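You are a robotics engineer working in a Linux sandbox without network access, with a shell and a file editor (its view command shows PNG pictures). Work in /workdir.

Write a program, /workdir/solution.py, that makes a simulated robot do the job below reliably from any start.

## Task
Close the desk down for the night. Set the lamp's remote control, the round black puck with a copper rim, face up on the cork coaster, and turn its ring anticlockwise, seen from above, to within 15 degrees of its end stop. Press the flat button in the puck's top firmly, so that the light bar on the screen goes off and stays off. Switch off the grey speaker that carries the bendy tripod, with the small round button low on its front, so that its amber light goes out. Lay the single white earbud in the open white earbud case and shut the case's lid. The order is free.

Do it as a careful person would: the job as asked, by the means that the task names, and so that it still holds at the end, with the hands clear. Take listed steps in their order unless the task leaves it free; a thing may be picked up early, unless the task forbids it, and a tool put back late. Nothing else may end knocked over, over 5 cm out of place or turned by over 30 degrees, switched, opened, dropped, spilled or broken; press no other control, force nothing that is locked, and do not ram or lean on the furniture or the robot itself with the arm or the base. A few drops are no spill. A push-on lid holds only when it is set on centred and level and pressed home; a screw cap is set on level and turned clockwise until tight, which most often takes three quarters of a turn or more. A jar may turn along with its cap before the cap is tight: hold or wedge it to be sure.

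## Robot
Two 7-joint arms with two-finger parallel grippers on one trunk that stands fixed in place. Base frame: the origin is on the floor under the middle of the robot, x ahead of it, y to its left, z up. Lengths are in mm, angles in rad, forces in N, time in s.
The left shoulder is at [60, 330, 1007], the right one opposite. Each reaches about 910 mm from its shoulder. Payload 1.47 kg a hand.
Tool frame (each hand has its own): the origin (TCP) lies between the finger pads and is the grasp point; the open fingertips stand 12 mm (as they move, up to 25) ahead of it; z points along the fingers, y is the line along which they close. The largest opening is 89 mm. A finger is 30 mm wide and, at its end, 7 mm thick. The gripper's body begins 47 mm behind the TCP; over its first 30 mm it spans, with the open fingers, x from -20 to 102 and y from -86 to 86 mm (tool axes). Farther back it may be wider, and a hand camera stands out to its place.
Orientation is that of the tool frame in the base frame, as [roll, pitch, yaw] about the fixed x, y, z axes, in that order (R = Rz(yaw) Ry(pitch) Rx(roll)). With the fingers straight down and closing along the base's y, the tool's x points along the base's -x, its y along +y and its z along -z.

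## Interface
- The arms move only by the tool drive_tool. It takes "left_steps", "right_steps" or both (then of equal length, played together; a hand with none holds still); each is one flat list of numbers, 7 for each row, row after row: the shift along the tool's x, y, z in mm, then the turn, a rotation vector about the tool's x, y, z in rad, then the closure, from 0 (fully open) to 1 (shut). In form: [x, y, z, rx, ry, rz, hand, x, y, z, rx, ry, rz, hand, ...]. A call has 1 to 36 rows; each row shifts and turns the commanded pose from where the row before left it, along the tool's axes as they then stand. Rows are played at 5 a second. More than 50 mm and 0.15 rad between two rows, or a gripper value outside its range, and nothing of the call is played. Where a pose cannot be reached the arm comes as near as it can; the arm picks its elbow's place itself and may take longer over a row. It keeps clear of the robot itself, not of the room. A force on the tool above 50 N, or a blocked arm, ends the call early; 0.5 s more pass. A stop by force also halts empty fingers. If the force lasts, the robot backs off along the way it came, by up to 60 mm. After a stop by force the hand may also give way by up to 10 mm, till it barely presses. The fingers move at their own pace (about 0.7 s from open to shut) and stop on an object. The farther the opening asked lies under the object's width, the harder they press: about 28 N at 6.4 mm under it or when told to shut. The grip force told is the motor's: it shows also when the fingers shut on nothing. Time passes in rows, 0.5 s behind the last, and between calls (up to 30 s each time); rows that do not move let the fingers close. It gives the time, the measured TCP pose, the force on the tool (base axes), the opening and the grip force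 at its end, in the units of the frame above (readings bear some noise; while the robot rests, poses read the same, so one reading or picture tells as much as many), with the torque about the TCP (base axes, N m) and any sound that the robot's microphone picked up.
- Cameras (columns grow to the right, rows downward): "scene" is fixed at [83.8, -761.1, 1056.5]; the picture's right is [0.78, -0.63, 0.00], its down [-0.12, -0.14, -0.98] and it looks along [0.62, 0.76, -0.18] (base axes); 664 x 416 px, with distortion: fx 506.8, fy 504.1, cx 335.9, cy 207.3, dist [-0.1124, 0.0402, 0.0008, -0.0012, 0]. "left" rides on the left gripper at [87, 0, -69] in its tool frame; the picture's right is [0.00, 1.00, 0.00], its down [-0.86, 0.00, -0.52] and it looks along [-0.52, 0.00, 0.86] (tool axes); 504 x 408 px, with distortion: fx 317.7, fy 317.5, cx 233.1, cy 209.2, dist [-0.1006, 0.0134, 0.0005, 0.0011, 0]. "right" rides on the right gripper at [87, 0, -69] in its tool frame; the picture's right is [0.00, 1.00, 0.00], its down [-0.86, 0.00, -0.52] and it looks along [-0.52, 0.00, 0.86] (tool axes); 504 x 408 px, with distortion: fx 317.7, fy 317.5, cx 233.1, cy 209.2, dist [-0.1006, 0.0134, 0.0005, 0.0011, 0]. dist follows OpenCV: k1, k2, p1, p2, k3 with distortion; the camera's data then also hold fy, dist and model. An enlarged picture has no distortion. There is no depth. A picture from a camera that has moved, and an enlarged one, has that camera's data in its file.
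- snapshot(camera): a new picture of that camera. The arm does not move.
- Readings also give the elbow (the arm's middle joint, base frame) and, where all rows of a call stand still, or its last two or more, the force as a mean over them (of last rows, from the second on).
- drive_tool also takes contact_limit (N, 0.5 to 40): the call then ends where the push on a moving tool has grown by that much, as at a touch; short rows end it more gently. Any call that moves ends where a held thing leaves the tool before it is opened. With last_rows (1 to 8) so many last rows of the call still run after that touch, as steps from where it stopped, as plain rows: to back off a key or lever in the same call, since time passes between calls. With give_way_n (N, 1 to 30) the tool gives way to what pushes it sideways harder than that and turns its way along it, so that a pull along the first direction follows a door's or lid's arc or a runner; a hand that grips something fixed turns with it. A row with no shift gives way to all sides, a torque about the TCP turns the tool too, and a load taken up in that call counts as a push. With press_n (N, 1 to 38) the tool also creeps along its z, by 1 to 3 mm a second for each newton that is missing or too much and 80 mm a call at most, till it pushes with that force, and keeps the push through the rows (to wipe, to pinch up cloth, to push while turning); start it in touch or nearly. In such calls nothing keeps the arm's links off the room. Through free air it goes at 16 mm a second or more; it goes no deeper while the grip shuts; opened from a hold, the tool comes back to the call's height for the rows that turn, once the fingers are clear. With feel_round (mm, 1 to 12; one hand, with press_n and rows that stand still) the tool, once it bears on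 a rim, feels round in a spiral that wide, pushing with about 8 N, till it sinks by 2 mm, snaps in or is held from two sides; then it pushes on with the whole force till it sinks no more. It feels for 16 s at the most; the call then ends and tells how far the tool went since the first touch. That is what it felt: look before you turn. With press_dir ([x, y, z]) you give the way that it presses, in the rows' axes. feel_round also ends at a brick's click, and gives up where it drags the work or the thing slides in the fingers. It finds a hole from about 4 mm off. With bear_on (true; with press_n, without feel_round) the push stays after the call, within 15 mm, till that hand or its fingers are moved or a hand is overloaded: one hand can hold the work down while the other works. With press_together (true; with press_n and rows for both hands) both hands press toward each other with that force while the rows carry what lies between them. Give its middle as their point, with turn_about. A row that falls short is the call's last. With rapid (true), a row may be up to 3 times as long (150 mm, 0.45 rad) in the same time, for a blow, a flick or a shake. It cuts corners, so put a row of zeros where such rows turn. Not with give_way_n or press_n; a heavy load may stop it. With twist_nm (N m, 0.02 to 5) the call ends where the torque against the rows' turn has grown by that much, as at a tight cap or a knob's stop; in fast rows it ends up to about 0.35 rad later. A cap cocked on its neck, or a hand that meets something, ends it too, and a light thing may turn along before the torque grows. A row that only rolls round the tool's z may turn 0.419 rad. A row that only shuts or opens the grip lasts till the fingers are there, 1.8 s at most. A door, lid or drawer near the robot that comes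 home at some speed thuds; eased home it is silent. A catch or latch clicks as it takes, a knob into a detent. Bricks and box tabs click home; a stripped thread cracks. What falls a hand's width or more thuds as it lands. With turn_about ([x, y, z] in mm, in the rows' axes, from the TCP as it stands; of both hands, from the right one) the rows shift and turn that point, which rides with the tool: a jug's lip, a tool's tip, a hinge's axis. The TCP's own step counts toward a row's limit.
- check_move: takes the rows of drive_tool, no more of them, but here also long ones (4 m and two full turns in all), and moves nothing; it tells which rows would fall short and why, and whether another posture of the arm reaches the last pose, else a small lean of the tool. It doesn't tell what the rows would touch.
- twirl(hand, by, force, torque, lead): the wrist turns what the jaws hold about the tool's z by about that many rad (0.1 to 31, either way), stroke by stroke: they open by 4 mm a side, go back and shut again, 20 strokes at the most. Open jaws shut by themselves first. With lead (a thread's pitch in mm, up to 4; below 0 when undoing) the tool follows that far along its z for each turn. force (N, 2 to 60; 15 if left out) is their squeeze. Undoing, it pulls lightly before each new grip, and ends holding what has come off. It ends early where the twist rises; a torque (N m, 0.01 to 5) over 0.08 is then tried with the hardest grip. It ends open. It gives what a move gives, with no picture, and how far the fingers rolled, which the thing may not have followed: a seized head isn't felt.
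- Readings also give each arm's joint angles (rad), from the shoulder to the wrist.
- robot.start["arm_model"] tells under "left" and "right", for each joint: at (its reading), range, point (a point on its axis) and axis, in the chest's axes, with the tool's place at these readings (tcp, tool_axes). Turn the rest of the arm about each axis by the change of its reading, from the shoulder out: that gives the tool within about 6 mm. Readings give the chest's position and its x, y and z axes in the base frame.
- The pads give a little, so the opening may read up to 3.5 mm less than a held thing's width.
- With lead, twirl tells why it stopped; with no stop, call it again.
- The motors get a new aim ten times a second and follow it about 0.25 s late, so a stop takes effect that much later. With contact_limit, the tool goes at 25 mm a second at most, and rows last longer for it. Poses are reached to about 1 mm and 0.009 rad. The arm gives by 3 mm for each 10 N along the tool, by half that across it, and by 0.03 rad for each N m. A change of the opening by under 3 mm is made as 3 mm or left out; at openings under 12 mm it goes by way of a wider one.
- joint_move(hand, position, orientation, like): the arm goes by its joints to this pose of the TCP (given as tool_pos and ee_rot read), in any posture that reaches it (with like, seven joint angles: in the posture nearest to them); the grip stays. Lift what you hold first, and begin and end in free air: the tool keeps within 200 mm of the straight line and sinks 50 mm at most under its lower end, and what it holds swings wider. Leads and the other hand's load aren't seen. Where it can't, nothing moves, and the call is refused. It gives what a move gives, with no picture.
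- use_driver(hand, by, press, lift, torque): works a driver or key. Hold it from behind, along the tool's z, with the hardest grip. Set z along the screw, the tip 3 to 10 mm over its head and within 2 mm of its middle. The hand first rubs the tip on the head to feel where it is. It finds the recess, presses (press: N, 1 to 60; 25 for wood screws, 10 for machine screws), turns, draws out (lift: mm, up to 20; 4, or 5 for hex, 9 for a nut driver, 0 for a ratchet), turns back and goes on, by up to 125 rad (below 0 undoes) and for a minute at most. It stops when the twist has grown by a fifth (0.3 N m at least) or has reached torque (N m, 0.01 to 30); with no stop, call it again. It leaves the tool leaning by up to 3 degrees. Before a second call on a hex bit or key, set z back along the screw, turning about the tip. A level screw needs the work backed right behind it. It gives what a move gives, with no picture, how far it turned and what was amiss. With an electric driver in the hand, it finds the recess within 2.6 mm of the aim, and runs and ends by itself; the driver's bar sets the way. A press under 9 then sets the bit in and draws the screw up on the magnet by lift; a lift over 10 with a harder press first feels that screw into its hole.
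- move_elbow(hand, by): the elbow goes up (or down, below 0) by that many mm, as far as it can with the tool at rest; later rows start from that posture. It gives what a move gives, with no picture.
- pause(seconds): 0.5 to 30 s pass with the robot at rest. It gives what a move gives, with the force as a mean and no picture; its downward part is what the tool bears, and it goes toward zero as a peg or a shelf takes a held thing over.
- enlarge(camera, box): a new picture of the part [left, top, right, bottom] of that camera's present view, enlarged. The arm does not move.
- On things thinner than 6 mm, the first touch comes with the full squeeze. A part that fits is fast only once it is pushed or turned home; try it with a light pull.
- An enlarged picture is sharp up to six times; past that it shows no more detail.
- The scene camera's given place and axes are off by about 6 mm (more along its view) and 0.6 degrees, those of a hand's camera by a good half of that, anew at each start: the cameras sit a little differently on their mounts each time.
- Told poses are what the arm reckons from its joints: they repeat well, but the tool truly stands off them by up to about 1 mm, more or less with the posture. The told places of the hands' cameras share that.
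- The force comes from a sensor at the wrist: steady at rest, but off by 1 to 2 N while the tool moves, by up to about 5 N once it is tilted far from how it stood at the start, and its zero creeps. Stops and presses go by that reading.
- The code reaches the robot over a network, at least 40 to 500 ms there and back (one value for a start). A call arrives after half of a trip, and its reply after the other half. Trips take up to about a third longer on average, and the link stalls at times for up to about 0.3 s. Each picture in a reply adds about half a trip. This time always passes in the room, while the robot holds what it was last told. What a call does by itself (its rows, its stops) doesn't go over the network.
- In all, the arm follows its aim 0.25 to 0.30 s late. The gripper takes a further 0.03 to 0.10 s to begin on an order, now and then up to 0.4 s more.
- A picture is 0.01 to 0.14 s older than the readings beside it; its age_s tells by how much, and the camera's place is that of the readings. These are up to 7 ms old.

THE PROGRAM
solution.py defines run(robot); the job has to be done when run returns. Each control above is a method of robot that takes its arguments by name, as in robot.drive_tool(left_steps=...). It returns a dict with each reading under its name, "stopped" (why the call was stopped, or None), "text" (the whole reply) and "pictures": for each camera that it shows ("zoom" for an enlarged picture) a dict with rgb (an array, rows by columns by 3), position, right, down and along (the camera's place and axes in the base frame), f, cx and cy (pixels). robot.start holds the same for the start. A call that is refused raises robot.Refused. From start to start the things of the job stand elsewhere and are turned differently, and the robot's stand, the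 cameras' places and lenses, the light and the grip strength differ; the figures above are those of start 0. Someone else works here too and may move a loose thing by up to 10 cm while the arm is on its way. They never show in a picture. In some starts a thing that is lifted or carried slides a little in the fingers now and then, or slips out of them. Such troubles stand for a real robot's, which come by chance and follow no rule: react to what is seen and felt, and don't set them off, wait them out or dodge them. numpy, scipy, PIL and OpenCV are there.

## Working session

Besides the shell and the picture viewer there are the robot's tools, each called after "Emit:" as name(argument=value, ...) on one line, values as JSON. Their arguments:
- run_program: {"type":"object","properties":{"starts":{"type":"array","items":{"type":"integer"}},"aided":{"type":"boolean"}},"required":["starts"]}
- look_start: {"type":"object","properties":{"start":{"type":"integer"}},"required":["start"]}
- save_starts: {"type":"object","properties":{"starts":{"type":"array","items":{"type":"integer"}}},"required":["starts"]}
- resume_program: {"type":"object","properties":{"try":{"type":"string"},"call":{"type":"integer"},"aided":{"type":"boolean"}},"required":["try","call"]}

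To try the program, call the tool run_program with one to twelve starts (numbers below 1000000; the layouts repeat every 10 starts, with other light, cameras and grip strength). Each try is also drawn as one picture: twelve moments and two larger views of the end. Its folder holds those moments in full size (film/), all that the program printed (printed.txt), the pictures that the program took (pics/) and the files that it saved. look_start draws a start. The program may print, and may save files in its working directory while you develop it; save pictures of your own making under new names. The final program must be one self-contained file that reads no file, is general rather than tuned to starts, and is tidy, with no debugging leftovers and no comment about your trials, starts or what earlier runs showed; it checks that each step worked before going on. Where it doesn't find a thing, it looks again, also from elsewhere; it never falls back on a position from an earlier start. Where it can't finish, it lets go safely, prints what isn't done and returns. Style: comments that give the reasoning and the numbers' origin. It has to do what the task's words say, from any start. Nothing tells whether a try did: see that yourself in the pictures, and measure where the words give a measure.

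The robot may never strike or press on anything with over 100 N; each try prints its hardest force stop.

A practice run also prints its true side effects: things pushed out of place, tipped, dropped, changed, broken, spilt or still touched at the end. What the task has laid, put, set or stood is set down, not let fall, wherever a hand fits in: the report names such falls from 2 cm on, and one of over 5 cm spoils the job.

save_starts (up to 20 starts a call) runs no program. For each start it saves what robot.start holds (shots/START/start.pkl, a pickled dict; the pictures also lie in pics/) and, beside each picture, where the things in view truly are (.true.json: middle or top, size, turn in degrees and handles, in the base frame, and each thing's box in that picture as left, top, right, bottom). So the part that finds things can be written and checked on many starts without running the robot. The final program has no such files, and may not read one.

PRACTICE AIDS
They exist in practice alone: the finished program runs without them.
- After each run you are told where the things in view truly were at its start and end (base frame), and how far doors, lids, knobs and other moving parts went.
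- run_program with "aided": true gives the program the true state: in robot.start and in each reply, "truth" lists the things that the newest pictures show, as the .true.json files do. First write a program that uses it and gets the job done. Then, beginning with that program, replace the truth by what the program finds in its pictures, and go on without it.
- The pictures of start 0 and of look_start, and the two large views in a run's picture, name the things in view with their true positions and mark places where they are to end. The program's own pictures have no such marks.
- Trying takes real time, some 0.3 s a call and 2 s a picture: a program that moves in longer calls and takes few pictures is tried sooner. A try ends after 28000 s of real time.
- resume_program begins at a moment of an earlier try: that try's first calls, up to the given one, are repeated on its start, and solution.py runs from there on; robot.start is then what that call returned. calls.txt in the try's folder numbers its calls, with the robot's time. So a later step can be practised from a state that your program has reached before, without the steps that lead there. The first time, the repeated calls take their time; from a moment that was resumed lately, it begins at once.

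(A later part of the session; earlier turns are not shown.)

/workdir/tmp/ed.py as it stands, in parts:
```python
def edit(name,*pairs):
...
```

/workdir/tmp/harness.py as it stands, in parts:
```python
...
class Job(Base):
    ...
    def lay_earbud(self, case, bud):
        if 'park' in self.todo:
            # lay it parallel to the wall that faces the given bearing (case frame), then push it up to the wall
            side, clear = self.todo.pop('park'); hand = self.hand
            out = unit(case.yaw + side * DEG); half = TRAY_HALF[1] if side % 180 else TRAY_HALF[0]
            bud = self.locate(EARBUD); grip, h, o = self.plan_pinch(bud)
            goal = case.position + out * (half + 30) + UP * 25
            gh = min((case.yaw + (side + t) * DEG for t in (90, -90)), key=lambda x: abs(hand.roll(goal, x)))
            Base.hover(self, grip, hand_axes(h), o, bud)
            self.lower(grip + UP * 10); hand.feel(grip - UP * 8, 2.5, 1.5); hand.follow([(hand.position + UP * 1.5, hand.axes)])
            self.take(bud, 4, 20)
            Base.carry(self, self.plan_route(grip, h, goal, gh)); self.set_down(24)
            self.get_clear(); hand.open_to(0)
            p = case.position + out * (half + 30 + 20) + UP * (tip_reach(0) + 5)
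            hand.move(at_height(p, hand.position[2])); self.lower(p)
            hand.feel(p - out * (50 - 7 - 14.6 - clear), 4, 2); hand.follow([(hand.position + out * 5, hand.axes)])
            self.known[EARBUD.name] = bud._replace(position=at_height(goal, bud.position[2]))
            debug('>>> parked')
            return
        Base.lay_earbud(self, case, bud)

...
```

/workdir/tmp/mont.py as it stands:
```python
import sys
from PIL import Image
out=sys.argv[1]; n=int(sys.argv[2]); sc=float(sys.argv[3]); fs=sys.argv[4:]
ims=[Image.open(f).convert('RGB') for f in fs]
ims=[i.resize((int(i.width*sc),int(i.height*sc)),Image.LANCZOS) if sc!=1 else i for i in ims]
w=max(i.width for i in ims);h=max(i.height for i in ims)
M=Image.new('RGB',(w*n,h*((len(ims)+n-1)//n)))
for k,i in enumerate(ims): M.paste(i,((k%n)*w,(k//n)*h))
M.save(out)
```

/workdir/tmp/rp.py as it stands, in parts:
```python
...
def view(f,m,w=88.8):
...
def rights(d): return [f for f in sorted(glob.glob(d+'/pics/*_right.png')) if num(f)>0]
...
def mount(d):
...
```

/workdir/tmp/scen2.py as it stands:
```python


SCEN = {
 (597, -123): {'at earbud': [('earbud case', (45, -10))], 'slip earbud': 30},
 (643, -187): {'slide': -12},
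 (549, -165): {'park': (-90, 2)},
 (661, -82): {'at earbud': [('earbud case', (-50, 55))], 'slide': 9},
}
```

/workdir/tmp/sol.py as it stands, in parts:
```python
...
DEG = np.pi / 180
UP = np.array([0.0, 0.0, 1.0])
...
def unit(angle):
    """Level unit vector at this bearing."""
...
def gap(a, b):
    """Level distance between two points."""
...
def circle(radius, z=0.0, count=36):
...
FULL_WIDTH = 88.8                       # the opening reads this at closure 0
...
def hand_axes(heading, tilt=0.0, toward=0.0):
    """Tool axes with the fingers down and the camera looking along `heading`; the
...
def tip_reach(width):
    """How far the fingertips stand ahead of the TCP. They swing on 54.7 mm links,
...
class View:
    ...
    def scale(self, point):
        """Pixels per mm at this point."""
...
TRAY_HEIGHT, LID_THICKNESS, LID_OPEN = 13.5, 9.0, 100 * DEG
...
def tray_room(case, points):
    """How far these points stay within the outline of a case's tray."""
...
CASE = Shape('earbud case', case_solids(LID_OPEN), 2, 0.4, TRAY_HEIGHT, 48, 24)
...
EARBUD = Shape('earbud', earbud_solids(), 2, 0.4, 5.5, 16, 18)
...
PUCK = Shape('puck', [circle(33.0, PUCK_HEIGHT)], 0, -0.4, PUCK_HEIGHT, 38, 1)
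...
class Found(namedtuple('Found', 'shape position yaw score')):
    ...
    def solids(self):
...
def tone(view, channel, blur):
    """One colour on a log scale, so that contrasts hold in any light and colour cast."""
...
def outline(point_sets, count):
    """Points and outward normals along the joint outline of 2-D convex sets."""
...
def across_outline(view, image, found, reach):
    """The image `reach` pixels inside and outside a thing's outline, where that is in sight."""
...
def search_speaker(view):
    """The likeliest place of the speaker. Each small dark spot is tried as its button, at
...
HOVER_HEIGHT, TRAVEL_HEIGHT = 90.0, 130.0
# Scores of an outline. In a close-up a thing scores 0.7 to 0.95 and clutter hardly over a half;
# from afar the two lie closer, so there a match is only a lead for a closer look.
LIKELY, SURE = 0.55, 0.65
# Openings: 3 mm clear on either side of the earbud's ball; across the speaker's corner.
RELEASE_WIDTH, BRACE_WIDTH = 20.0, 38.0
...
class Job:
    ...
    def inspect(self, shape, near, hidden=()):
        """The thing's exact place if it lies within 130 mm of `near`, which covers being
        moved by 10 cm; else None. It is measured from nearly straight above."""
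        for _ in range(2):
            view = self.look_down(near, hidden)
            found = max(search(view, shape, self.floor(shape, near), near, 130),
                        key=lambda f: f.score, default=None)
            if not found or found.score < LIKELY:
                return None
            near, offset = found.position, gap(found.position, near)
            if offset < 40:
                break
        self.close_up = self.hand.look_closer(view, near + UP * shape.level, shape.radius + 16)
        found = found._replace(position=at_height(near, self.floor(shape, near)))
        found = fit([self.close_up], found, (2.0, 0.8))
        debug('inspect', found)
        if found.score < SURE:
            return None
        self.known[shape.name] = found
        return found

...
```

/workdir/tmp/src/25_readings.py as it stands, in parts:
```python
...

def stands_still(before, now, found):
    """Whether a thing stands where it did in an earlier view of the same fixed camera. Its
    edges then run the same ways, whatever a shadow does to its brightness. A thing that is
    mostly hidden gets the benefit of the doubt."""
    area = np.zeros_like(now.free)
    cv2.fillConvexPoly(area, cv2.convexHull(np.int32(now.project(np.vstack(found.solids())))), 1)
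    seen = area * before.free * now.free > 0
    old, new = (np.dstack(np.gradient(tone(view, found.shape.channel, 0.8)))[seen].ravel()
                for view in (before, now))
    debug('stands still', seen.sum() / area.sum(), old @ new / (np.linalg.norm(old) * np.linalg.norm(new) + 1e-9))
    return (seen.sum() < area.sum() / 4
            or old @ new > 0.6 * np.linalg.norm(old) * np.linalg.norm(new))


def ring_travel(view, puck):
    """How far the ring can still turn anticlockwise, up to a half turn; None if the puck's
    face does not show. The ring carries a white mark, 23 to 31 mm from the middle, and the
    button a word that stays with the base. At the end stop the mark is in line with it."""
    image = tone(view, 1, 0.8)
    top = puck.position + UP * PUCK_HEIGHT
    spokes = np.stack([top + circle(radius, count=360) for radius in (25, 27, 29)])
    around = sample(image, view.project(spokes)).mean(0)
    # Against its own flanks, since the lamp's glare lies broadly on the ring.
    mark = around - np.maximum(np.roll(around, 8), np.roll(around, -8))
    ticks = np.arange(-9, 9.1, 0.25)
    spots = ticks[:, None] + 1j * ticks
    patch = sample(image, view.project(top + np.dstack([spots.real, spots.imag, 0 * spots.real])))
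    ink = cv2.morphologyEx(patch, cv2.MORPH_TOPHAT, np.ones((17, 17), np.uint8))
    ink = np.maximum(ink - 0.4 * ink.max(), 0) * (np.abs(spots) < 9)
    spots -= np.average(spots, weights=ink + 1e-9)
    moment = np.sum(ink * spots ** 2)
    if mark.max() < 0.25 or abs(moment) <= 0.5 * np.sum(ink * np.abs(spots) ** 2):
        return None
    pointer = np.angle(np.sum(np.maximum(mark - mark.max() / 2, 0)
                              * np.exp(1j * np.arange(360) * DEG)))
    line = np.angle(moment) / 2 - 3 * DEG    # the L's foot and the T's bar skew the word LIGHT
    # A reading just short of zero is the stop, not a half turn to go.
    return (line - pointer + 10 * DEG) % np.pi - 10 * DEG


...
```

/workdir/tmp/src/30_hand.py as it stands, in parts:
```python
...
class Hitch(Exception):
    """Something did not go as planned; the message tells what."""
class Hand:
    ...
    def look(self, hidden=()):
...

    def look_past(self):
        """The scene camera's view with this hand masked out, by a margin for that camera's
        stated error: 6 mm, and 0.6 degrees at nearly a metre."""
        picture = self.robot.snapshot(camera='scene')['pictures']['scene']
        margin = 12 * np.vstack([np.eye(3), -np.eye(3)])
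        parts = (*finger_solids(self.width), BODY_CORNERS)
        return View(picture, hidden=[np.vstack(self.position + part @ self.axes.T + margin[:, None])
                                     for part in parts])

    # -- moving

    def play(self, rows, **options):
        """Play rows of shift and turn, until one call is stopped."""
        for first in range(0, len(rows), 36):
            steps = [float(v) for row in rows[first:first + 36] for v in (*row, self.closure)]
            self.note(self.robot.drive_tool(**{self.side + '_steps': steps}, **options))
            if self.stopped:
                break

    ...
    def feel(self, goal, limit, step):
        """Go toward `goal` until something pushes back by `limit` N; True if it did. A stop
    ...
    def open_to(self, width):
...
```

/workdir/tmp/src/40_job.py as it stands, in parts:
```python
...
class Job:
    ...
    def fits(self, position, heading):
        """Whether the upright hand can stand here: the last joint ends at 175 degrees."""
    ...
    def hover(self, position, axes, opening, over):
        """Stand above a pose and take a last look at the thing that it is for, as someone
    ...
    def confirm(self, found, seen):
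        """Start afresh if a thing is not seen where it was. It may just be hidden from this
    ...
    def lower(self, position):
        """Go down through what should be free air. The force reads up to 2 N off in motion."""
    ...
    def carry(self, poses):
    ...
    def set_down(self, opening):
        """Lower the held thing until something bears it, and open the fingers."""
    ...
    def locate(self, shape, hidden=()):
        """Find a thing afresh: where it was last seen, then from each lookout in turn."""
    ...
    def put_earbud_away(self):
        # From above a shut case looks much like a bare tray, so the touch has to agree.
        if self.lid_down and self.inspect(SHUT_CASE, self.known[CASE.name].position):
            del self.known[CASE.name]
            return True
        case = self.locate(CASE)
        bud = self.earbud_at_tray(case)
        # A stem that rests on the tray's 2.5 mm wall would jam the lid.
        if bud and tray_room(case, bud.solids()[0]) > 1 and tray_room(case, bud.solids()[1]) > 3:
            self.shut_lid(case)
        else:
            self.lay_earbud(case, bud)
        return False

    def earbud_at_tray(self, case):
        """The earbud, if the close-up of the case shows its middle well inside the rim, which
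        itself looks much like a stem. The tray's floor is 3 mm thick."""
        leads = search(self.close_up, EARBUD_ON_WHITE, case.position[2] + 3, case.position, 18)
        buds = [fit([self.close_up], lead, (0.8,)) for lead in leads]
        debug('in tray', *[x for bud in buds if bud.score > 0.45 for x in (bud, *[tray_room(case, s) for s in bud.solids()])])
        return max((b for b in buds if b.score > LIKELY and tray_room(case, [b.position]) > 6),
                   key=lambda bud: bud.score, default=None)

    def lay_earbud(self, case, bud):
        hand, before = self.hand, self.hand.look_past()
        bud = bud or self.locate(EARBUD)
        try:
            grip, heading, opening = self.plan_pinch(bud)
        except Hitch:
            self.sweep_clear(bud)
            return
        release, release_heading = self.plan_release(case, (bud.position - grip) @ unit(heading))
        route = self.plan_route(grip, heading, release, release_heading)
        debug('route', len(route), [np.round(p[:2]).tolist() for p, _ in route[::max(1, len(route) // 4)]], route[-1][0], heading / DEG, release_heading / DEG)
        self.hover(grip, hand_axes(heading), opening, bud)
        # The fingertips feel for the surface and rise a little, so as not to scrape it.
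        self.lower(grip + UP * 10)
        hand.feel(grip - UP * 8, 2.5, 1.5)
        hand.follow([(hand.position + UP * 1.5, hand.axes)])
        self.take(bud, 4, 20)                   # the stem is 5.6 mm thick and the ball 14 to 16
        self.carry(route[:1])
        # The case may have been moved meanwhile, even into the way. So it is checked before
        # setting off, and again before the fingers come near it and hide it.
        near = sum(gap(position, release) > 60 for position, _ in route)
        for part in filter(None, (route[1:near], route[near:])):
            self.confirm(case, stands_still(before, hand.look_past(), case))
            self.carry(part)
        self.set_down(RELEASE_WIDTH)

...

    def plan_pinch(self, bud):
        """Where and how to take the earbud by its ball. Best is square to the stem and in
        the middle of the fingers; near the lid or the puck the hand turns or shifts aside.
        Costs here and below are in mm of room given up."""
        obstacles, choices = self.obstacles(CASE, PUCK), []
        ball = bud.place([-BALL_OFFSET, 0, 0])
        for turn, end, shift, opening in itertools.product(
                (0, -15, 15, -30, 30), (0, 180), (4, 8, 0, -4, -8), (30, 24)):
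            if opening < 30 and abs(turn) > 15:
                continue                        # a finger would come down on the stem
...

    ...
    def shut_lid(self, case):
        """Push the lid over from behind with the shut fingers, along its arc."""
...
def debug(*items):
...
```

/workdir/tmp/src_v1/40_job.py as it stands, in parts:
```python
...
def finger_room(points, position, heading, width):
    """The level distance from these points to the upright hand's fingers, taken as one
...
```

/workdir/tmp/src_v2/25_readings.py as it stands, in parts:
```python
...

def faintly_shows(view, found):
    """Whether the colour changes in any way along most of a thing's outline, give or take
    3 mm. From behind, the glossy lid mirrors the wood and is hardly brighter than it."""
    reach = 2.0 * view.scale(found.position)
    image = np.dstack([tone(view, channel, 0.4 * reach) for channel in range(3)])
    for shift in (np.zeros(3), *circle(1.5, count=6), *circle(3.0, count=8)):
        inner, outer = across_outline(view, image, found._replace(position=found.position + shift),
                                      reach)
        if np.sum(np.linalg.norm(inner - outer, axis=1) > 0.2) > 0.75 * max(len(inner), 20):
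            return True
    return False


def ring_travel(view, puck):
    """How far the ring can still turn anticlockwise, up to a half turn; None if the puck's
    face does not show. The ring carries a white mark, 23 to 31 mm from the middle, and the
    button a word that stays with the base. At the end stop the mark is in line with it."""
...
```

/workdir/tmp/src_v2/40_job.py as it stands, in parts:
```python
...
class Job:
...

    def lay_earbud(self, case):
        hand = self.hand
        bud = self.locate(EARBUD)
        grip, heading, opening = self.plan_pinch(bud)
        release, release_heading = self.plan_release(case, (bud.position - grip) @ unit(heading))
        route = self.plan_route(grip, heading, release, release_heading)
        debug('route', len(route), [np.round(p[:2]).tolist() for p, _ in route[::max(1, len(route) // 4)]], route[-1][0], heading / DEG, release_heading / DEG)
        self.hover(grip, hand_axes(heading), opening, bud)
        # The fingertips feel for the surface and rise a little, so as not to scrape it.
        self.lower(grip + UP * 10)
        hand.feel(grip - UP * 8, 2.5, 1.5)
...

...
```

View /workdir/tmp/m.png

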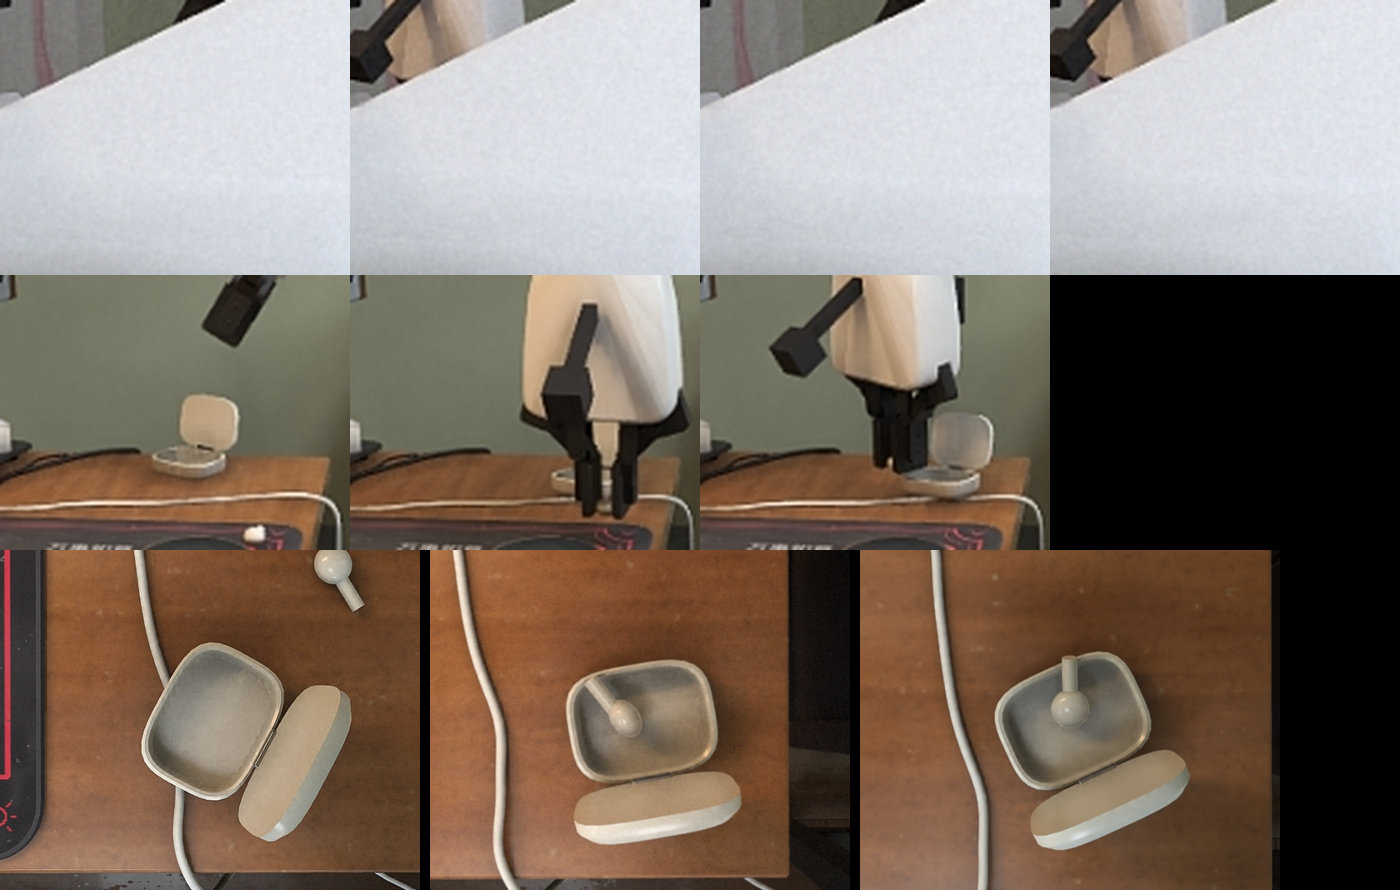

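```bash
cd /workdir/tmp && python3 - <<'E'
from ed import edit
s=open('src/25_readings.py').read()
a=s.index('def stands_still'); b=s.index('def ring_travel')
s=s[:a]+'''def faintly_shows(view, found):
    """Whether the colour changes in any way along most of what is in sight of a thing's
    outline, give or take 3 mm. From behind, the glossy lid is hardly brighter than the wood."""
    reach = 2.0 * view.scale(found.position)
    image = np.dstack([tone(view, channel, 0.4 * reach) for channel in range(3)])
    shares = []
    for shift in (np.zeros(3), *circle(1.5, count=6), *circle(3.0, count=8)):
        inner, outer = across_outline(view, image, found._replace(position=found.position + shift),
                                      reach)
        changes = np.linalg.norm(inner - outer, axis=1) > 0.2
        shares.append(changes.mean() if len(changes) > 20 else 1.0)
    debug('faint', len(changes), max(shares), float(np.median(shares)))
    return max(shares) > 0.75


'''+s[b:]
open('src/25_readings.py','w').write(s)
s=open('src/30_hand.py').read()
a=s.index('\n    def look_past'); b=s.index('\n    # -- moving')
open('src/30_hand.py','w').write(s[:a]+s[b:])

s=open('src/40_job.py').read()
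a=s.index('        # A stem that rests'); b=s.index('    def earbud_at_tray')
s=s[:a]+'''        if not bud:
            self.lay_earbud(case)
        elif tray_room(case, bud.solids()[0]) > 1 and tray_room(case, bud.solids()[1]) > 2.5:
            self.shut_lid(case)
        else:                                   # a stem on the 2.5 mm wall would jam the lid
            self.nudge(bud, [case.position + UP * (TRAY_HEIGHT + 1.5)], case.solids()[1])
        return False

'''+s[b:]
a=s.index('    def lay_earbud'); b=s.index('        release, release_heading = self.plan_release')
s=s[:a]+'''    def lay_earbud(self, case):
        hand = self.hand
        bud = self.locate(EARBUD)
        try:
            grip, heading, opening = self.plan_pinch(bud)
        except Hitch:
            self.push_into_the_open(bud)
            return
'''+s[b:]
a=s.index('        self.carry(route[:1])'); b=s.index('    def plan_pinch')
s=s[:a]+'''        # The case may be moved meanwhile, even into the way. So it is checked before setting
        # off, before the fingers come near it, and over it.
        near = max(sum(gap(position, release) > 65 for position, _ in route), 1)
        for part in filter(None, (route[:1], route[1:near], route[near:])):
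            self.carry(part)
            self.confirm(case, faintly_shows(hand.look(), case))
        self.set_down(RELEASE_WIDTH)

    def push_into_the_open(self, bud):
        """Get an earbud away from the case or the puck, but not toward the desk's edges."""
        obstacles = self.obstacles(CASE, PUCK)

        def room(goal):
            return min(*(gap(goal, point) for point in obstacles), *(goal[:2] - self.corner))

        self.nudge(bud, sorted(bud.position + circle(35, 3, 24), key=room, reverse=True), obstacles)

    def nudge(self, bud, goals, obstacles):
        """Push the earbud with the flat side of the shut fingers, their tips at the goal's
        height, to the first of these goals to which they have a way."""
        for goal, aside, turn in itertools.product(goals, (0, -9, 9), (-90, 90)):
            way = np.arctan2(*(goal - bud.position)[1::-1])
            heading = way + turn * DEG
            # A finger is 7 mm thick; it comes down 6 mm behind the earbud.
            rear = ((np.vstack(bud.solids()) - bud.position) @ unit(way)).min() - 7
            end = goal + rear * unit(way) + aside * unit(heading) + UP * tip_reach(0)
            path = np.linspace(end - (gap(goal, bud.position) + 6) * unit(way), end, 6)
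            if all(self.fits(p, heading) and finger_room(obstacles, p, heading, 0) > 1.5
                   for p in path):
                debug('nudge', path[0], end, heading / DEG)
                self.hover(path[0], hand_axes(heading), FULL_WIDTH, bud)
                self.hand.open_to(0)
                self.lower(path[0])
                self.hand.feel(end, 4, 3)
                return
        raise Hitch('there is no room for the fingers at the earbud')

'''+s[b:]
open('src/40_job.py','w').write(s)
s=open('harness.py').read()
s=s.replace('def lay_earbud(self, case, bud):','def lay_earbud(self, case):').replace('Base.lay_earbud(self, case, bud)','Base.lay_earbud(self, case)')
open('harness.py','w').write(s)
E
sh build.sh; cat > t22.py <<'E'
from rp import *
for d in sorted(glob.glob('../runs/016_*')+glob.glob('../runs/019_*')):
    m=mount(d); out=[]
    for k,f in enumerate(rights(d)[:3]):
        g=search_speaker(view(f,m))
        out.append(' '.join(f'{x.score:.2f}@{np.round(x.position).astype(int).tolist()}' for x in g))
    print(d[8:],' | '.join(out))
E
python3 t22.py; grep -h "inspect \[earbud case" ../runs/01[56]*/debug.txt ../runs/01[56]*/*/debug.txt 2>/dev/null | sed 's/.*s=//' | sort | tr '\n' ' '
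```

```text
016_start1014 0.96@[863, -416, 921] 0.59@[851, -64, 692] | 0.63@[890, -14, 626] 0.26@[660, -289, 880] | 0.65@[752, -130, 846] 0.50@[964, -206, 619]
016_start23456 0.97@[863, -417, 923] 0.47@[965, -130, 747] | 0.58@[826, -168, 785] 0.63@[892, -12, 624] | 0.61@[826, 295, 602] 0.61@[747, -128, 855]
016_start300452 0.96@[862, -367, 923] 0.49@[852, -88, 711] | 0.49@[616, -195, 899] 0.53@[819, -17, 725] | 0.58@[936, -129, 588] 0.49@[898, -132, 664]
016_start4107 0.94@[764, -366, 922] 0.40@[937, -35, 663] | 0.30@[761, -232, 808] 0.63@[815, -101, 783] | 0.60@[963, -118, 595] 0.52@[935, -124, 593]
016_start523000 0.96@[765, -366, 922] 0.37@[938, -31, 667] | 0.35@[774, -227, 791] 0.31@[670, -210, 954] | 0.68@[966, -115, 591] 0.31@[834, -128, 639]
016_start68233 0.89@[815, -367, 923] 0.46@[912, -76, 738] | 0.25@[472, -295, 931] 0.54@[765, -157, 861] | 0.39@[881, -132, 638] 0.60@[774, 206, 606]
016_start7771 0.83@[899, -373, 902] 0.58@[1024, -363, 838] | 0.65@[891, 8, 634] 0.23@[523, -430, 890] | 0.47@[849, 152, 626] 0.40@[901, -137, 657]
016_start845215 0.91@[809, -366, 924] 0.50@[930, -65, 720] | 0.59@[902, -61, 713] 0.36@[462, -302, 931] | 0.65@[747, 11, 844] 0.44@[911, -138, 594]
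016_start91209 0.95@[764, -366, 921] 0.39@[937, -35, 667] | 0.55@[817, -99, 773] 0.44@[807, -215, 746] | 0.47@[924, -123, 588] 0.38@[777, -107, 766]
016_start999998 0.96@[765, -367, 923] 0.41@[950, -23, 653] | 0.51@[822, -96, 770] 0.43@[808, -217, 750] | 0.68@[971, -115, 589] 0.50@[930, -125, 580]
019_start52 0.96@[862, -365, 923] 0.45@[836, -99, 731] | 0.65@[828, -120, 784] 0.49@[641, -155, 840] | 0.46@[864, -126, 706] 0.46@[978, -138, 597]
019_start53 0.90@[815, -365, 923] 0.56@[952, -359, 845] | 0.49@[912, -44, 681] 0.32@[818, -230, 783] | 0.50@[966, -130, 591] 0.24@[837, -117, 724]
019_start56 0.94@[864, -417, 922] 0.51@[959, -129, 722] | 0.47@[780, -188, 818] 0.64@[889, -16, 626] | 0.61@[752, -130, 849] 0.47@[967, -205, 618]
019_start59 0.94@[765, -367, 921] 0.51@[964, -14, 637] | 0.35@[784, -224, 777] 0.58@[831, -90, 764] | 0.90@[977, -105, 602] 0.61@[960, -113, 588]
0.90] 0.93] 0.94] 0.95] 0.95] 0.95] 0.98] 0.98] 0.98] 0.98] 0.98] 0.99] 0.99] 0.99] 0.99] 0.99] 0.99] 0.99] 0.99] 0.99] 0.99] 0.99] 
```

```bash
cd /workdir/tmp && python3 - <<'E'
from ed import edit
edit('35_const.py',
('''# Scores of an outline. In a close-up a thing scores 0.7 to 0.95 and clutter hardly over a half;
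# from afar the two lie closer, so there a match is only a lead for a closer look.
LIKELY, SURE = 0.55, 0.65''','''# Scores of an outline. A thing in plain sight scores about 0.9. Clutter hardly gets over a half
# in a close-up, but up to two thirds from afar; there a likely match is a lead for a closer look.
LIKELY, SURE_CLOSE_UP, SURE = 0.55, 0.6, 0.72'''))
edit('40_job.py',('''        if found.score < SURE:
            return None
        self.known''','''        if found.score < SURE_CLOSE_UP:
            return None
        self.known'''))
E
sh build.sh; cd ..; cat tmp/sol.py tmp/harness.py tmp/scen2.py > solution.py; python3 -m pyflakes tmp/sol.py 2>&1 | head
```

```text
python3.13: No module named pyflakes
```

Emit:
run_program(starts=[63,66,69,62])

```text
start 63: the program ran to its end; ended at 289 s after 206 calls; force stops 0; side effects: none; picture: runs/020_start63/film.png
truly, at the start (base frame, mm): lamp controller middle [597.0, -123.0, 771.0], turned 167.0 degrees; coaster middle [620.0, 20.0, 766.0], turned -90.0 degrees; brightness ring middle [597.0, -123.0, 787.0], turned to 150.0 degrees (shut 0.0, open 180.0); lamp button middle [597.0, -123.0, 794.0], slid to -0.0 (shut 0.0, open 2.0); bench speaker power button middle [821.0, -368.0, 920.0], slid to -0.0 (shut 0.0, open 2.0); earbud middle [658.0, -205.0, 768.0], turned 112.0 degrees; earbud case middle [569.0, -330.0, 767.0], turned 99.0 degrees; earbud case lid middle [537.0, -335.0, 795.0], turned to 100.0 degrees (shut 0.0, open 105.0); paper towel middle [590.0, 177.0, 768.0], its own corners [[520.0, 132.0, 760.0], [540.0, 118.0, 784.0], [638.0, 108.0, 768.0], [619.0, 105.0, 763.0]], 53% lying open; menu key middle [733.0, 72.0, 774.0], slid to -0.0 (shut 0.0, open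 1.0); second ctrl key middle [738.0, 44.0, 774.0], slid to -0.0 (shut 0.0, open 1.0); second alt key middle [728.0, 97.0, 774.0], slid to -0.0 (shut 0.0, open 1.0); left key middle [743.0, 17.0, 774.0], slid to -0.0 (shut 0.0, open 1.0); down key middle [747.0, -2.0, 774.0], slid to -0.0 (shut 0.0, open 1.0); right key middle [751.0, -20.0, 774.0], slid to -0.0 (shut 0.0, open 1.0); second shift key middle [756.0, 55.0, 775.0], slid to -0.0 (shut 0.0, open 1.0)
truly, at the end (base frame, mm): lamp controller middle [622.0, 21.0, 777.0], turned 171.0 degrees; coaster middle [621.0, 21.0, 766.0], turned -90.0 degrees; brightness ring middle [622.0, 21.0, 793.0], turned to 0.0 degrees (shut 0.0, open 180.0); lamp button middle [622.0, 21.0, 800.0], slid to -0.0 (shut 0.0, open 2.0); bench speaker power button middle [820.0, -367.0, 920.0], slid to -0.0 (shut 0.0, open 2.0); earbud case middle [615.0, -345.0, 767.0], turned 104.0 degrees; earbud case lid middle [615.0, -345.0, 780.0], turned to -0.0 degrees (shut 0.0, open 105.0); paper towel middle [590.0, 177.0, 768.0], its own corners [[520.0, 132.0, 760.0], [540.0, 118.0, 784.0], [638.0, 108.0, 768.0], [619.0, 105.0, 763.0]], 53% lying open; ctrl key middle [691.0, 283.0, 774.0], slid to -0.0 (shut 0.0, open 1.0); fn key middle [696.0, 258.0, 774.0], slid to -0.0 (shut 0.0, open 1.0); shift key middle [712.0, 280.0, 775.0], slid to -0.0 (shut 0.0, open 1.0); alt key middle [700.0, 235.0, 774.0], slid to -0.0 (shut 0.0, open 1.0); z key middle [718.0, 250.0, 775.0], slid to -0.0 (shut 0.0, open 1.0); caps key middle [731.0, 288.0, 776.0], slid to -0.0 (shut 0.0, open 1.0); x key middle [721.0, 232.0, 775.0], slid to -0.0 (shut 0.0, open 1.0); floss pick middle [639.0, 510.0, 764.0], turned 146.0 degrees
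truly, parts that move: brightness ring turns from 0 (shut) to 180 (open) degrees: 150 at the start, -0 to 150 on the way, 0 at the end; lamp button slides from 0 (shut) to 2 (open) mm: -0 at the start, -0 to 2 on the way, -0 at the end; bench speaker power button slides from 0 (shut) to 2 (open) mm: -0 at the start, -0 to 1 on the way, -0 at the end; earbud case lid turns from 0 (shut) to 105 (open) degrees: 100 at the start, -0 to 100.8 on the way, -0 at the end; menu key slides from 0 (shut) to 1 (open) mm: -0 at the start, -0 to -0 on the way, -0 at the end; second ctrl key slides from 0 (shut) to 1 (open) mm: -0 at the start, -0 to -0 on the way, -0 at the end; second alt key slides from 0 (shut) to 1 (open) mm: -0 at the start, -0 to -0 on the way, -0 at the end; left key slides from 0 (shut) to 1 (open) mm: -0 at the start, -0 to -0 on the way, -0 at the end
The desk is closed down.

start 66: the program ran to its end; ended at 228 s after 174 calls; force stops 0; side effects: none; picture: runs/020_start66/film.png
truly, at the start (base frame, mm): lamp controller middle [643.0, -187.0, 771.0], turned 13.0 degrees; coaster middle [670.0, -30.0, 766.0], turned -90.0 degrees; brightness ring middle [643.0, -187.0, 787.0], turned to 150.0 degrees (shut 0.0, open 180.0); lamp button middle [643.0, -187.0, 794.0], slid to -0.0 (shut 0.0, open 2.0); bench speaker power button middle [871.0, -418.0, 920.0], slid to -0.0 (shut 0.0, open 2.0); earbud middle [726.0, -228.0, 768.0], turned 162.0 degrees; earbud case middle [694.0, -369.0, 767.0], turned 114.0 degrees; earbud case lid middle [664.0, -383.0, 795.0], turned to 100.0 degrees (shut 0.0, open 105.0)
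truly, at the end (base frame, mm): lamp controller middle [671.0, -29.0, 777.0], turned 17.0 degrees; coaster middle [671.0, -30.0, 766.0], turned -90.0 degrees; brightness ring middle [671.0, -29.0, 793.0], turned to 0.0 degrees (shut 0.0, open 180.0); lamp button middle [671.0, -29.0, 800.0], slid to -0.0 (shut 0.0, open 2.0); bench speaker power button middle [870.0, -417.0, 920.0], slid to -0.0 (shut 0.0, open 2.0); earbud case middle [695.0, -369.0, 767.0], turned 115.0 degrees; earbud case lid middle [695.0, -369.0, 780.0], turned to -0.0 degrees (shut 0.0, open 105.0); floss pick middle [689.0, 460.0, 764.0], turned 146.0 degrees; paper towel middle [640.0, 127.0, 768.0], its own corners [[570.0, 82.0, 760.0], [590.0, 68.0, 784.0], [688.0, 58.0, 768.0], [669.0, 55.0, 763.0]], 53% lying open; ctrl key middle [741.0, 233.0, 774.0], slid to -0.0 (shut 0.0, open 1.0); fn key middle [746.0, 208.0, 774.0], slid to -0.0 (shut 0.0, open 1.0); shift key middle [762.0, 230.0, 775.0], slid to -0.0 (shut 0.0, open 1.0); alt key middle [750.0, 185.0, 774.0], slid to -0.0 (shut 0.0, open 1.0); caps key middle [781.0, 238.0, 776.0], slid to -0.0 (shut 0.0, open 1.0); cable cover middle [798.0, 393.0, 778.0], turned -95.0 degrees; z key middle [768.0, 200.0, 775.0], slid to -0.0 (shut 0.0, open 1.0)
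truly, parts that move: brightness ring turns from 0 (shut) to 180 (open) degrees: 150 at the start, -0 to 150 on the way, 0 at the end; lamp button slides from 0 (shut) to 2 (open) mm: -0 at the start, -0 to 2 on the way, -0 at the end; bench speaker power button slides from 0 (shut) to 2 (open) mm: -0 at the start, -0 to 0.9 on the way, -0 at the end; earbud case lid turns from 0 (shut) to 105 (open) degrees: 100 at the start, -0 to 100.1 on the way, -0 at the end; ctrl key slides from 0 (shut) to 1 (open) mm: -0 at the start, -0 to -0 on the way, -0 at the end; fn key slides from 0 (shut) to 1 (open) mm: -0 at the start, -0 to -0 on the way, -0 at the end; shift key slides from 0 (shut) to 1 (open) mm: -0 at the start, -0 to -0 on the way, -0 at the end; alt key slides from 0 (shut) to 1 (open) mm: -0 at the start, -0 to -0 on the way, -0 at the end
The desk is closed down.

start 69: the program ran to its end; ended at 331 s after 225 calls; force stops 0; side effects: none; picture: runs/020_start69/film.png
truly, at the start (base frame, mm): lamp controller middle [549.0, -165.0, 771.0], turned 26.0 degrees; coaster middle [570.0, 20.0, 766.0], turned -90.0 degrees; brightness ring middle [549.0, -165.0, 787.0], turned to 150.0 degrees (shut 0.0, open 180.0); lamp button middle [549.0, -165.0, 794.0], slid to -0.0 (shut 0.0, open 2.0); bench speaker power button middle [770.0, -368.0, 920.0], slid to -0.0 (shut 0.0, open 2.0); earbud middle [535.0, -57.0, 768.0], turned -116.0 degrees; earbud case middle [601.0, -301.0, 767.0], turned -166.0 degrees; earbud case lid middle [609.0, -333.0, 795.0], turned to 100.0 degrees (shut 0.0, open 105.0); side tripod leg end middle [811.0, -441.0, 1155.0], turned to -0.0 degrees (shut 0.0, open 60.0); charging cable middle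 [550.0, -393.0, 713.0]; side tripod leg middle [838.0, -397.0, 1198.0], turned to 0.0 degrees (shut 0.0, open 60.0); bench speaker middle [876.0, -338.0, 1035.0], turned -107.0 degrees; padded pouch middle [886.0, -334.0, 1183.0], turned -107.0 degrees; long tripod leg middle [867.0, -266.0, 1203.0], turned to 0.0 degrees (shut 0.0, open 60.0); spare thin lead middle [801.0, -332.0, 780.0]; gooseneck tripod middle [890.0, -339.0, 1236.0], turned -90.0 degrees
truly, at the end (base frame, mm): lamp controller middle [572.0, 23.0, 777.0], turned 30.0 degrees; coaster middle [570.0, 21.0, 766.0], turned -90.0 degrees; brightness ring middle [572.0, 23.0, 793.0], turned to 0.0 degrees (shut 0.0, open 180.0); lamp button middle [572.0, 23.0, 800.0], slid to -0.0 (shut 0.0, open 2.0); bench speaker power button middle [770.0, -367.0, 919.0], slid to -0.0 (shut 0.0, open 2.0); earbud case middle [598.0, -304.0, 767.0], turned -158.0 degrees; earbud case lid middle [598.0, -304.0, 780.0], turned to -0.0 degrees (shut 0.0, open 105.0); ctrl key middle [641.0, 283.0, 774.0], slid to -0.0 (shut 0.0, open 1.0); fn key middle [646.0, 258.0, 774.0], slid to -0.0 (shut 0.0, open 1.0); shift key middle [662.0, 280.0, 775.0], slid to -0.0 (shut 0.0, open 1.0); paper towel middle [540.0, 177.0, 768.0], its own corners [[470.0, 132.0, 760.0], [490.0, 118.0, 784.0], [588.0, 108.0, 768.0], [569.0, 105.0, 763.0]], 53% lying open; alt key middle [650.0, 235.0, 774.0], slid to -0.0 (shut 0.0, open 1.0); caps key middle [681.0, 288.0, 776.0], slid to -0.0 (shut 0.0, open 1.0); z key middle [668.0, 250.0, 775.0], slid to -0.0 (shut 0.0, open 1.0); a key middle [686.0, 263.0, 776.0], slid to -0.0 (shut 0.0, open 1.0); x key middle [671.0, 232.0, 775.0], slid to -0.0 (shut 0.0, open 1.0)
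truly, parts that move: brightness ring turns from 0 (shut) to 180 (open) degrees: 150 at the start, -0 to 150.2 on the way, 0 at the end; lamp button slides from 0 (shut) to 2 (open) mm: -0 at the start, -0 to 2 on the way, -0 at the end; bench speaker power button slides from 0 (shut) to 2 (open) mm: -0 at the start, -0 to 1.2 on the way, -0 at the end; earbud case lid turns from 0 (shut) to 105 (open) degrees: 100 at the start, -0 to 100.2 on the way, -0 at the end; side tripod leg end turns from 0 (shut) to 60 (open) degrees: -0 at the start, -0 to -0 on the way, -0 at the end; side tripod leg turns from 0 (shut) to 60 (open) degrees: 0 at the start, 0 to 0 on the way, 0 at the end; long tripod leg turns from 0 (shut) to 60 (open) degrees: 0 at the start, 0 to 0 on the way, 0 at the end; ctrl key slides from 0 (shut) to 1 (open) mm: -0 at the start, -0 to -0 on the way, -0 at the end
The desk is closed down.

start 62: the program ran to its end; ended at 294 s after 201 calls; force stops 0; side effects: earbud case was pushed out of place; picture: runs/020_start62/film.png
truly, at the start (base frame, mm): lamp controller middle [661.0, -82.0, 771.0], turned -180.0 degrees; coaster middle [670.0, 20.0, 766.0], turned -90.0 degrees; brightness ring middle [661.0, -82.0, 787.0], turned to 150.0 degrees (shut 0.0, open 180.0); lamp button middle [661.0, -82.0, 794.0], slid to -0.0 (shut 0.0, open 2.0); bench speaker power button middle [871.0, -368.0, 920.0], slid to -0.0 (shut 0.0, open 2.0); earbud middle [637.0, -194.0, 768.0], turned -6.0 degrees; earbud case middle [712.0, -351.0, 767.0], turned 152.0 degrees; earbud case lid middle [697.0, -380.0, 795.0], turned to 100.0 degrees (shut 0.0, open 105.0)
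truly, at the end (base frame, mm): lamp controller middle [672.0, 22.0, 777.0], turned -175.0 degrees; coaster middle [671.0, 20.0, 766.0], turned -89.0 degrees; brightness ring middle [672.0, 22.0, 793.0], turned to 0.0 degrees (shut 0.0, open 180.0); lamp button middle [672.0, 22.0, 800.0], slid to -0.0 (shut 0.0, open 2.0); bench speaker power button middle [870.0, -367.0, 920.0], slid to -0.0 (shut 0.0, open 2.0); earbud case middle [662.0, -300.0, 769.0], turned 153.0 degrees; earbud case lid middle [662.0, -301.0, 783.0], turned to -0.0 degrees (shut 0.0, open 105.0); paper towel middle [640.0, 177.0, 768.0], its own corners [[570.0, 132.0, 760.0], [590.0, 118.0, 784.0], [688.0, 108.0, 768.0], [669.0, 105.0, 763.0]], 53% lying open; ctrl key middle [741.0, 283.0, 774.0], slid to -0.0 (shut 0.0, open 1.0); fn key middle [746.0, 258.0, 774.0], slid to -0.0 (shut 0.0, open 1.0); shift key middle [762.0, 280.0, 775.0], slid to -0.0 (shut 0.0, open 1.0); alt key middle [750.0, 235.0, 774.0], slid to -0.0 (shut 0.0, open 1.0); z key middle [768.0, 250.0, 775.0], slid to -0.0 (shut 0.0, open 1.0); caps key middle [781.0, 288.0, 776.0], slid to -0.0 (shut 0.0, open 1.0); x key middle [771.0, 232.0, 775.0], slid to -0.0 (shut 0.0, open 1.0); a key middle [786.0, 263.0, 776.0], slid to -0.0 (shut 0.0, open 1.0)
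truly, parts that move: brightness ring turns from 0 (shut) to 180 (open) degrees: 150 at the start, -0 to 150 on the way, 0 at the end; lamp button slides from 0 (shut) to 2 (open) mm: -0 at the start, -0 to 2 on the way, -0 at the end; bench speaker power button slides from 0 (shut) to 2 (open) mm: -0 at the start, -0 to 1.3 on the way, -0 at the end; earbud case lid turns from 0 (shut) to 105 (open) degrees: 100 at the start, 0 to 101 on the way, -0 at the end; ctrl key slides from 0 (shut) to 1 (open) mm: -0 at the start, -0 to -0 on the way, -0 at the end; fn key slides from 0 (shut) to 1 (open) mm: -0 at the start, -0 to -0 on the way, -0 at the end; shift key slides from 0 (shut) to 1 (open) mm: -0 at the start, -0 to -0 on the way, -0 at the end; alt key slides from 0 (shut) to 1 (open) mm: -0 at the start, -0 to -0 on the way, -0 at the end
The desk is closed down.
```

```bash
cd /workdir && cp tmp/good_v2.py solution.py; for s in 63 66 69 62; do echo == $s; f=$(find runs/020_start$s -name debug.txt); awk '/^speaker/{exit} {print}' $f | grep -v "^carried\|^survey\|^route\|^take" | sed 's/stopped in row.*//' | cut -c1-150 | head -42; done
```

```text
== 63
SCENARIO {'at earbud': [('earbud case', (45, -10))], 'slip earbud': 30}
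inspect [earbud case [ 568.1 -330.8  758.5] 9 s=0.95]
in tray
inspect [earbud [ 656.9 -205.5  761.5] 22 s=0.99]
>>> moving earbud case [ 45. -10.   0.]
set down [ 616.3 -340.2  784.1] 55.2 
still there [earbud [ 656.2 -205.8  761.5] 22 s=0.99] 0.79
faint 8 1.0 1.0
faint 21 1.0 1.0
>>> slip [ 585.  -306.4  808.8]
HITCH the earbud slipped or met something on the way
inspect [earbud case [ 613.2 -346.1  758.5] 14 s=0.95]
in tray
inspect [earbud [ 590.9 -304.9  761.5] 13 s=0.98]
nudge [ 563.15 -310.47  788.41] [ 598.66 -289.97  788.41] -60.0
still there [earbud [ 589.6 -303.5  761.5] 16 s=0.99] 1.92
inspect [earbud case [ 613.6 -346.2  758.5] 14 s=0.95]
in tray
inspect [earbud [ 620.4 -287.9  761.5] 30 s=0.98]
still there [earbud [ 621.  -286.8  761.5] 31 s=0.99] 1.32
faint 17 1.0 1.0
faint 36 1.0 0.93
set down [ 613.9 -345.6  794.4] 14.1 
inspect [earbud case [ 613.5 -345.7  758.5] 14 s=0.95]
in tray [earbud [ 615.3 -345.5  761.5] 14 s=0.87] 9.83 6.12
still there [earbud case [ 613.  -346.   758.5] 15 s=0.83] 0.57
lid True True 23.99
inspect [shut case [ 614.1 -345.8  758.5] -166 s=0.97]
== 66
SCENARIO {'slide': -12}
inspect [earbud case [ 693.9 -368.9  758.6] 25 s=0.94]
in tray
inspect [earbud [ 725.6 -228.4  761.6] 71 s=0.96]
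still there [earbud [ 725.3 -229.2  761.6] 70 s=0.97] 0.78
faint 9 1.0 1.0
faint 21 1.0 1.0
faint 38 0.97 0.9
set down [ 704.  -368.4  797.7] 13.9 
inspect [earbud case [ 694.2 -368.8  758.6] 25 s=0.94]
in tray [earbud [ 705.9 -367.6  761.6] -4 s=0.77] 8.95 -2.83 [earbud [ 710.1 -387.8  761.6] -134 s=0.47] -1.91 -3.27
nudge [ 733.3  -364.8   797.46] [ 715.71 -366.62  797.46] -264.09
still there [earbud [ 713.  -368.9  761.6] -67 s=0.73] 7.2
HITCH the earbud has moved
inspect [earbud case [ 694.  -368.8  758.6] 25 s=0.94]
in tray [earbud [ 705.5 -367.5  761.6] -4 s=0.76] 9.07 -2.77 [earbud [ 708.4 -388.7  761.6] -138 s=0.48] -1.96 -2.74
nudge [ 732.88 -364.54  797.46] [ 715.42 -366.44  797.46] -263.78
still there [earbud [ 705.3 -361.8  761.6] -41 s=0.66] 5.71
inspect [earbud case [ 693.9 -369.1  758.6] 25 s=0.94]
in tray [earbud [ 695.  -369.8  761.6] -7 s=0.87] 9.78 7.73
still there [earbud case [ 693.7 -369.4  758.6] 25 s=0.80] 0.44
lid True True 22.64
inspect [shut case [ 694.8 -368.9  758.6] 25 s=0.98]
== 69
SCENARIO {'park': (-90, 2)}
inspect [earbud case [ 601.5 -302.   760.8] 104 s=0.99]
in tray
inspect [earbud [536.1 -57.6 763.8] 154 s=0.99]
still there [earbud [535.9 -57.5 763.8] 155 s=0.99] 0.31
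set down [ 658.4 -288.3  787.1] 13.9 
>>> parked
inspect [earbud case [ 601.6 -301.7  760.8] 104 s=0.99]
in tray
inspect [earbud [ 638.6 -291.4  763.8] 103 s=0.98]
nudge [ 654.27 -315.22  790.66] [ 643.66 -275.62  790.66] 195.0
still there [earbud [ 639.  -291.3  763.8] 102 s=0.92] 0.49
inspect [earbud case [ 601.5 -301.7  760.8] 104 s=0.99]
in tray
inspect [earbud [ 627.6 -260.4  763.8] 106 s=0.92]
still there [earbud [ 627.5 -258.8  763.8] 104 s=0.98] 1.64
faint 11 1.0 1.0
faint 39 0.64 0.54
HITCH the earbud case has moved
set down [ 631.6 -259.7  791.2] 13.9 
inspect [earbud case [ 596.3 -302.6  760.8] 112 s=0.98]
in tray
inspect [earbud [ 630.4 -261.1  763.8] 77 s=0.98]
still there [earbud [ 630.2 -259.7  763.8] 76 s=0.99] 1.42
faint 13 1.0 0.95
faint 39 0.95 0.58
set down [ 596.9 -302.9  794.9] 13.9 
inspect [earbud case [ 596.4 -302.3  760.8] 112 s=0.99]
in tray [earbud [ 595.6 -301.9  763.8] -67 s=0.89] 7.47 8.43
still there [earbud case [ 595.2 -302.   760.8] 111 s=0.76] 1.2
lid True True 23.44
inspect [shut case [ 598.8 -304.7  760.8] -68 s=0.97]
== 62
SCENARIO {'at earbud': [('earbud case', (-50, 55))], 'slide': 9}
inspect [earbud case [ 711.4 -351.2  759.8] 62 s=0.98]
in tray
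inspect [earbud [ 636.5 -193.5  762.8] -96 s=0.98]
>>> moving earbud case [-50.  55.   0.]
set down [ 663.7 -293.4  788.9] 55.1 
still there [earbud [ 636.6 -193.8  762.8] -97 s=0.99] 0.24
faint 0 1.0 1.0
faint 40 0.13 0.1
HITCH the earbud case has moved
set down [ 637.1 -191.3  788.9] 13.9 
inspect [earbud case [ 660.4 -298.3  759.8] 61 s=0.64]
in tray
inspect [earbud [ 636.3 -193.4  762.8] -97 s=0.98]
still there [earbud [ 636.3 -193.9  762.8] -96 s=0.99] 0.54
faint 0 1.0 1.0
faint 24 1.0 0.85
faint 35 1.0 0.89
set down [ 661.  -297.4  793.7] 13.9 
inspect [earbud case [ 660.1 -298.5  759.8] 61 s=0.63]
in tray [earbud [ 658.5 -299.7  762.8] -120 s=0.87] 9.96 5.95
still there [earbud case [ 658.4 -295.   759.8] 71 s=0.46] 3.91
HITCH the earbud case has moved
inspect [earbud case [ 660.2 -298.3  759.8] 61 s=0.63]
in tray [earbud [ 658.6 -299.6  762.8] -120 s=0.87] 9.97 5.94
still there [earbud case [ 657.9 -295.1  759.8] 71 s=0.47] 4.03
lid True True 26.84
inspect [shut case [ 661.2 -301.1  759.8] 65 s=0.96]
```

```bash
cd /workdir/tmp && grep -n "route\|carried" $(find ../runs/020_start69 -name debug.txt) | head -12 | cut -c1-200; grep -n "drive_tool\|snapshot" ../runs/020_start69/calls.txt | sed -n '88,104p' | cut -c1-260; ls ../runs/020_start69/pics | grep png | sed -n '22,36p' | tr '\n' ' '
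```

```text
8:carried 13.9 None [ 658.2 -288.1  810.2]
19:route 27 [[631.0, -259.0], [626.0, -267.0], [618.0, -279.0], [610.0, -291.0], [602.0, -303.0]] [ 601.79 -302.7   810.44] 256.13 104.14
22:carried 13.9 None [ 630.1 -258.6  809.6]
24:carried 13.9 None [ 602.1 -302.   810.7]
31:route 26 [[631.0, -259.0], [624.0, -268.0], [614.0, -280.0], [605.0, -292.0], [596.0, -303.0]] [ 596.38 -302.74  810.44] 256.94 112.09
34:carried 13.9 None [ 630.6 -259.   810.3]
36:carried 13.9 None [ 596.6 -303.3  810.3]
52:carried 72.8 None [570.5  19.6 825.1]
110:110 178.1 s snapshot
111:111 181.4 s drive_tool
112:112 182.3 s drive_tool
113:113 183.4 s drive_tool
114:114 184.5 s drive_tool
115:115 186.0 s drive_tool
116:116 187.3 s drive_tool
118:118 190.7 s drive_tool
119:119 190.9 s snapshot
122:122 195.0 s drive_tool
123:123 195.2 s snapshot
124:124 196.8 s drive_tool
125:125 198.7 s drive_tool
126:126 203.6 s drive_tool
127:127 205.8 s drive_tool
128:128 207.3 s drive_tool
129:129 208.6 s drive_tool
083_right.png 084_zoom.png 087_right.png 088_zoom.png 092_right.png 101_right.png 104_right.png 116_right.png 117_zoom.png 119_right.png 120_zoom.png 125_right.png 132_right.png 134_right.png 144_right.png 
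```

```bash
cd /workdir/tmp && P=../runs/020_start69/pics; python3 mont.py m.png 3 0.9 $P/084_zoom.png $P/092_right.png $P/101_right.png $P/104_right.png $P/117_zoom.png $P/134_right.png
```

```text
(no output)
```

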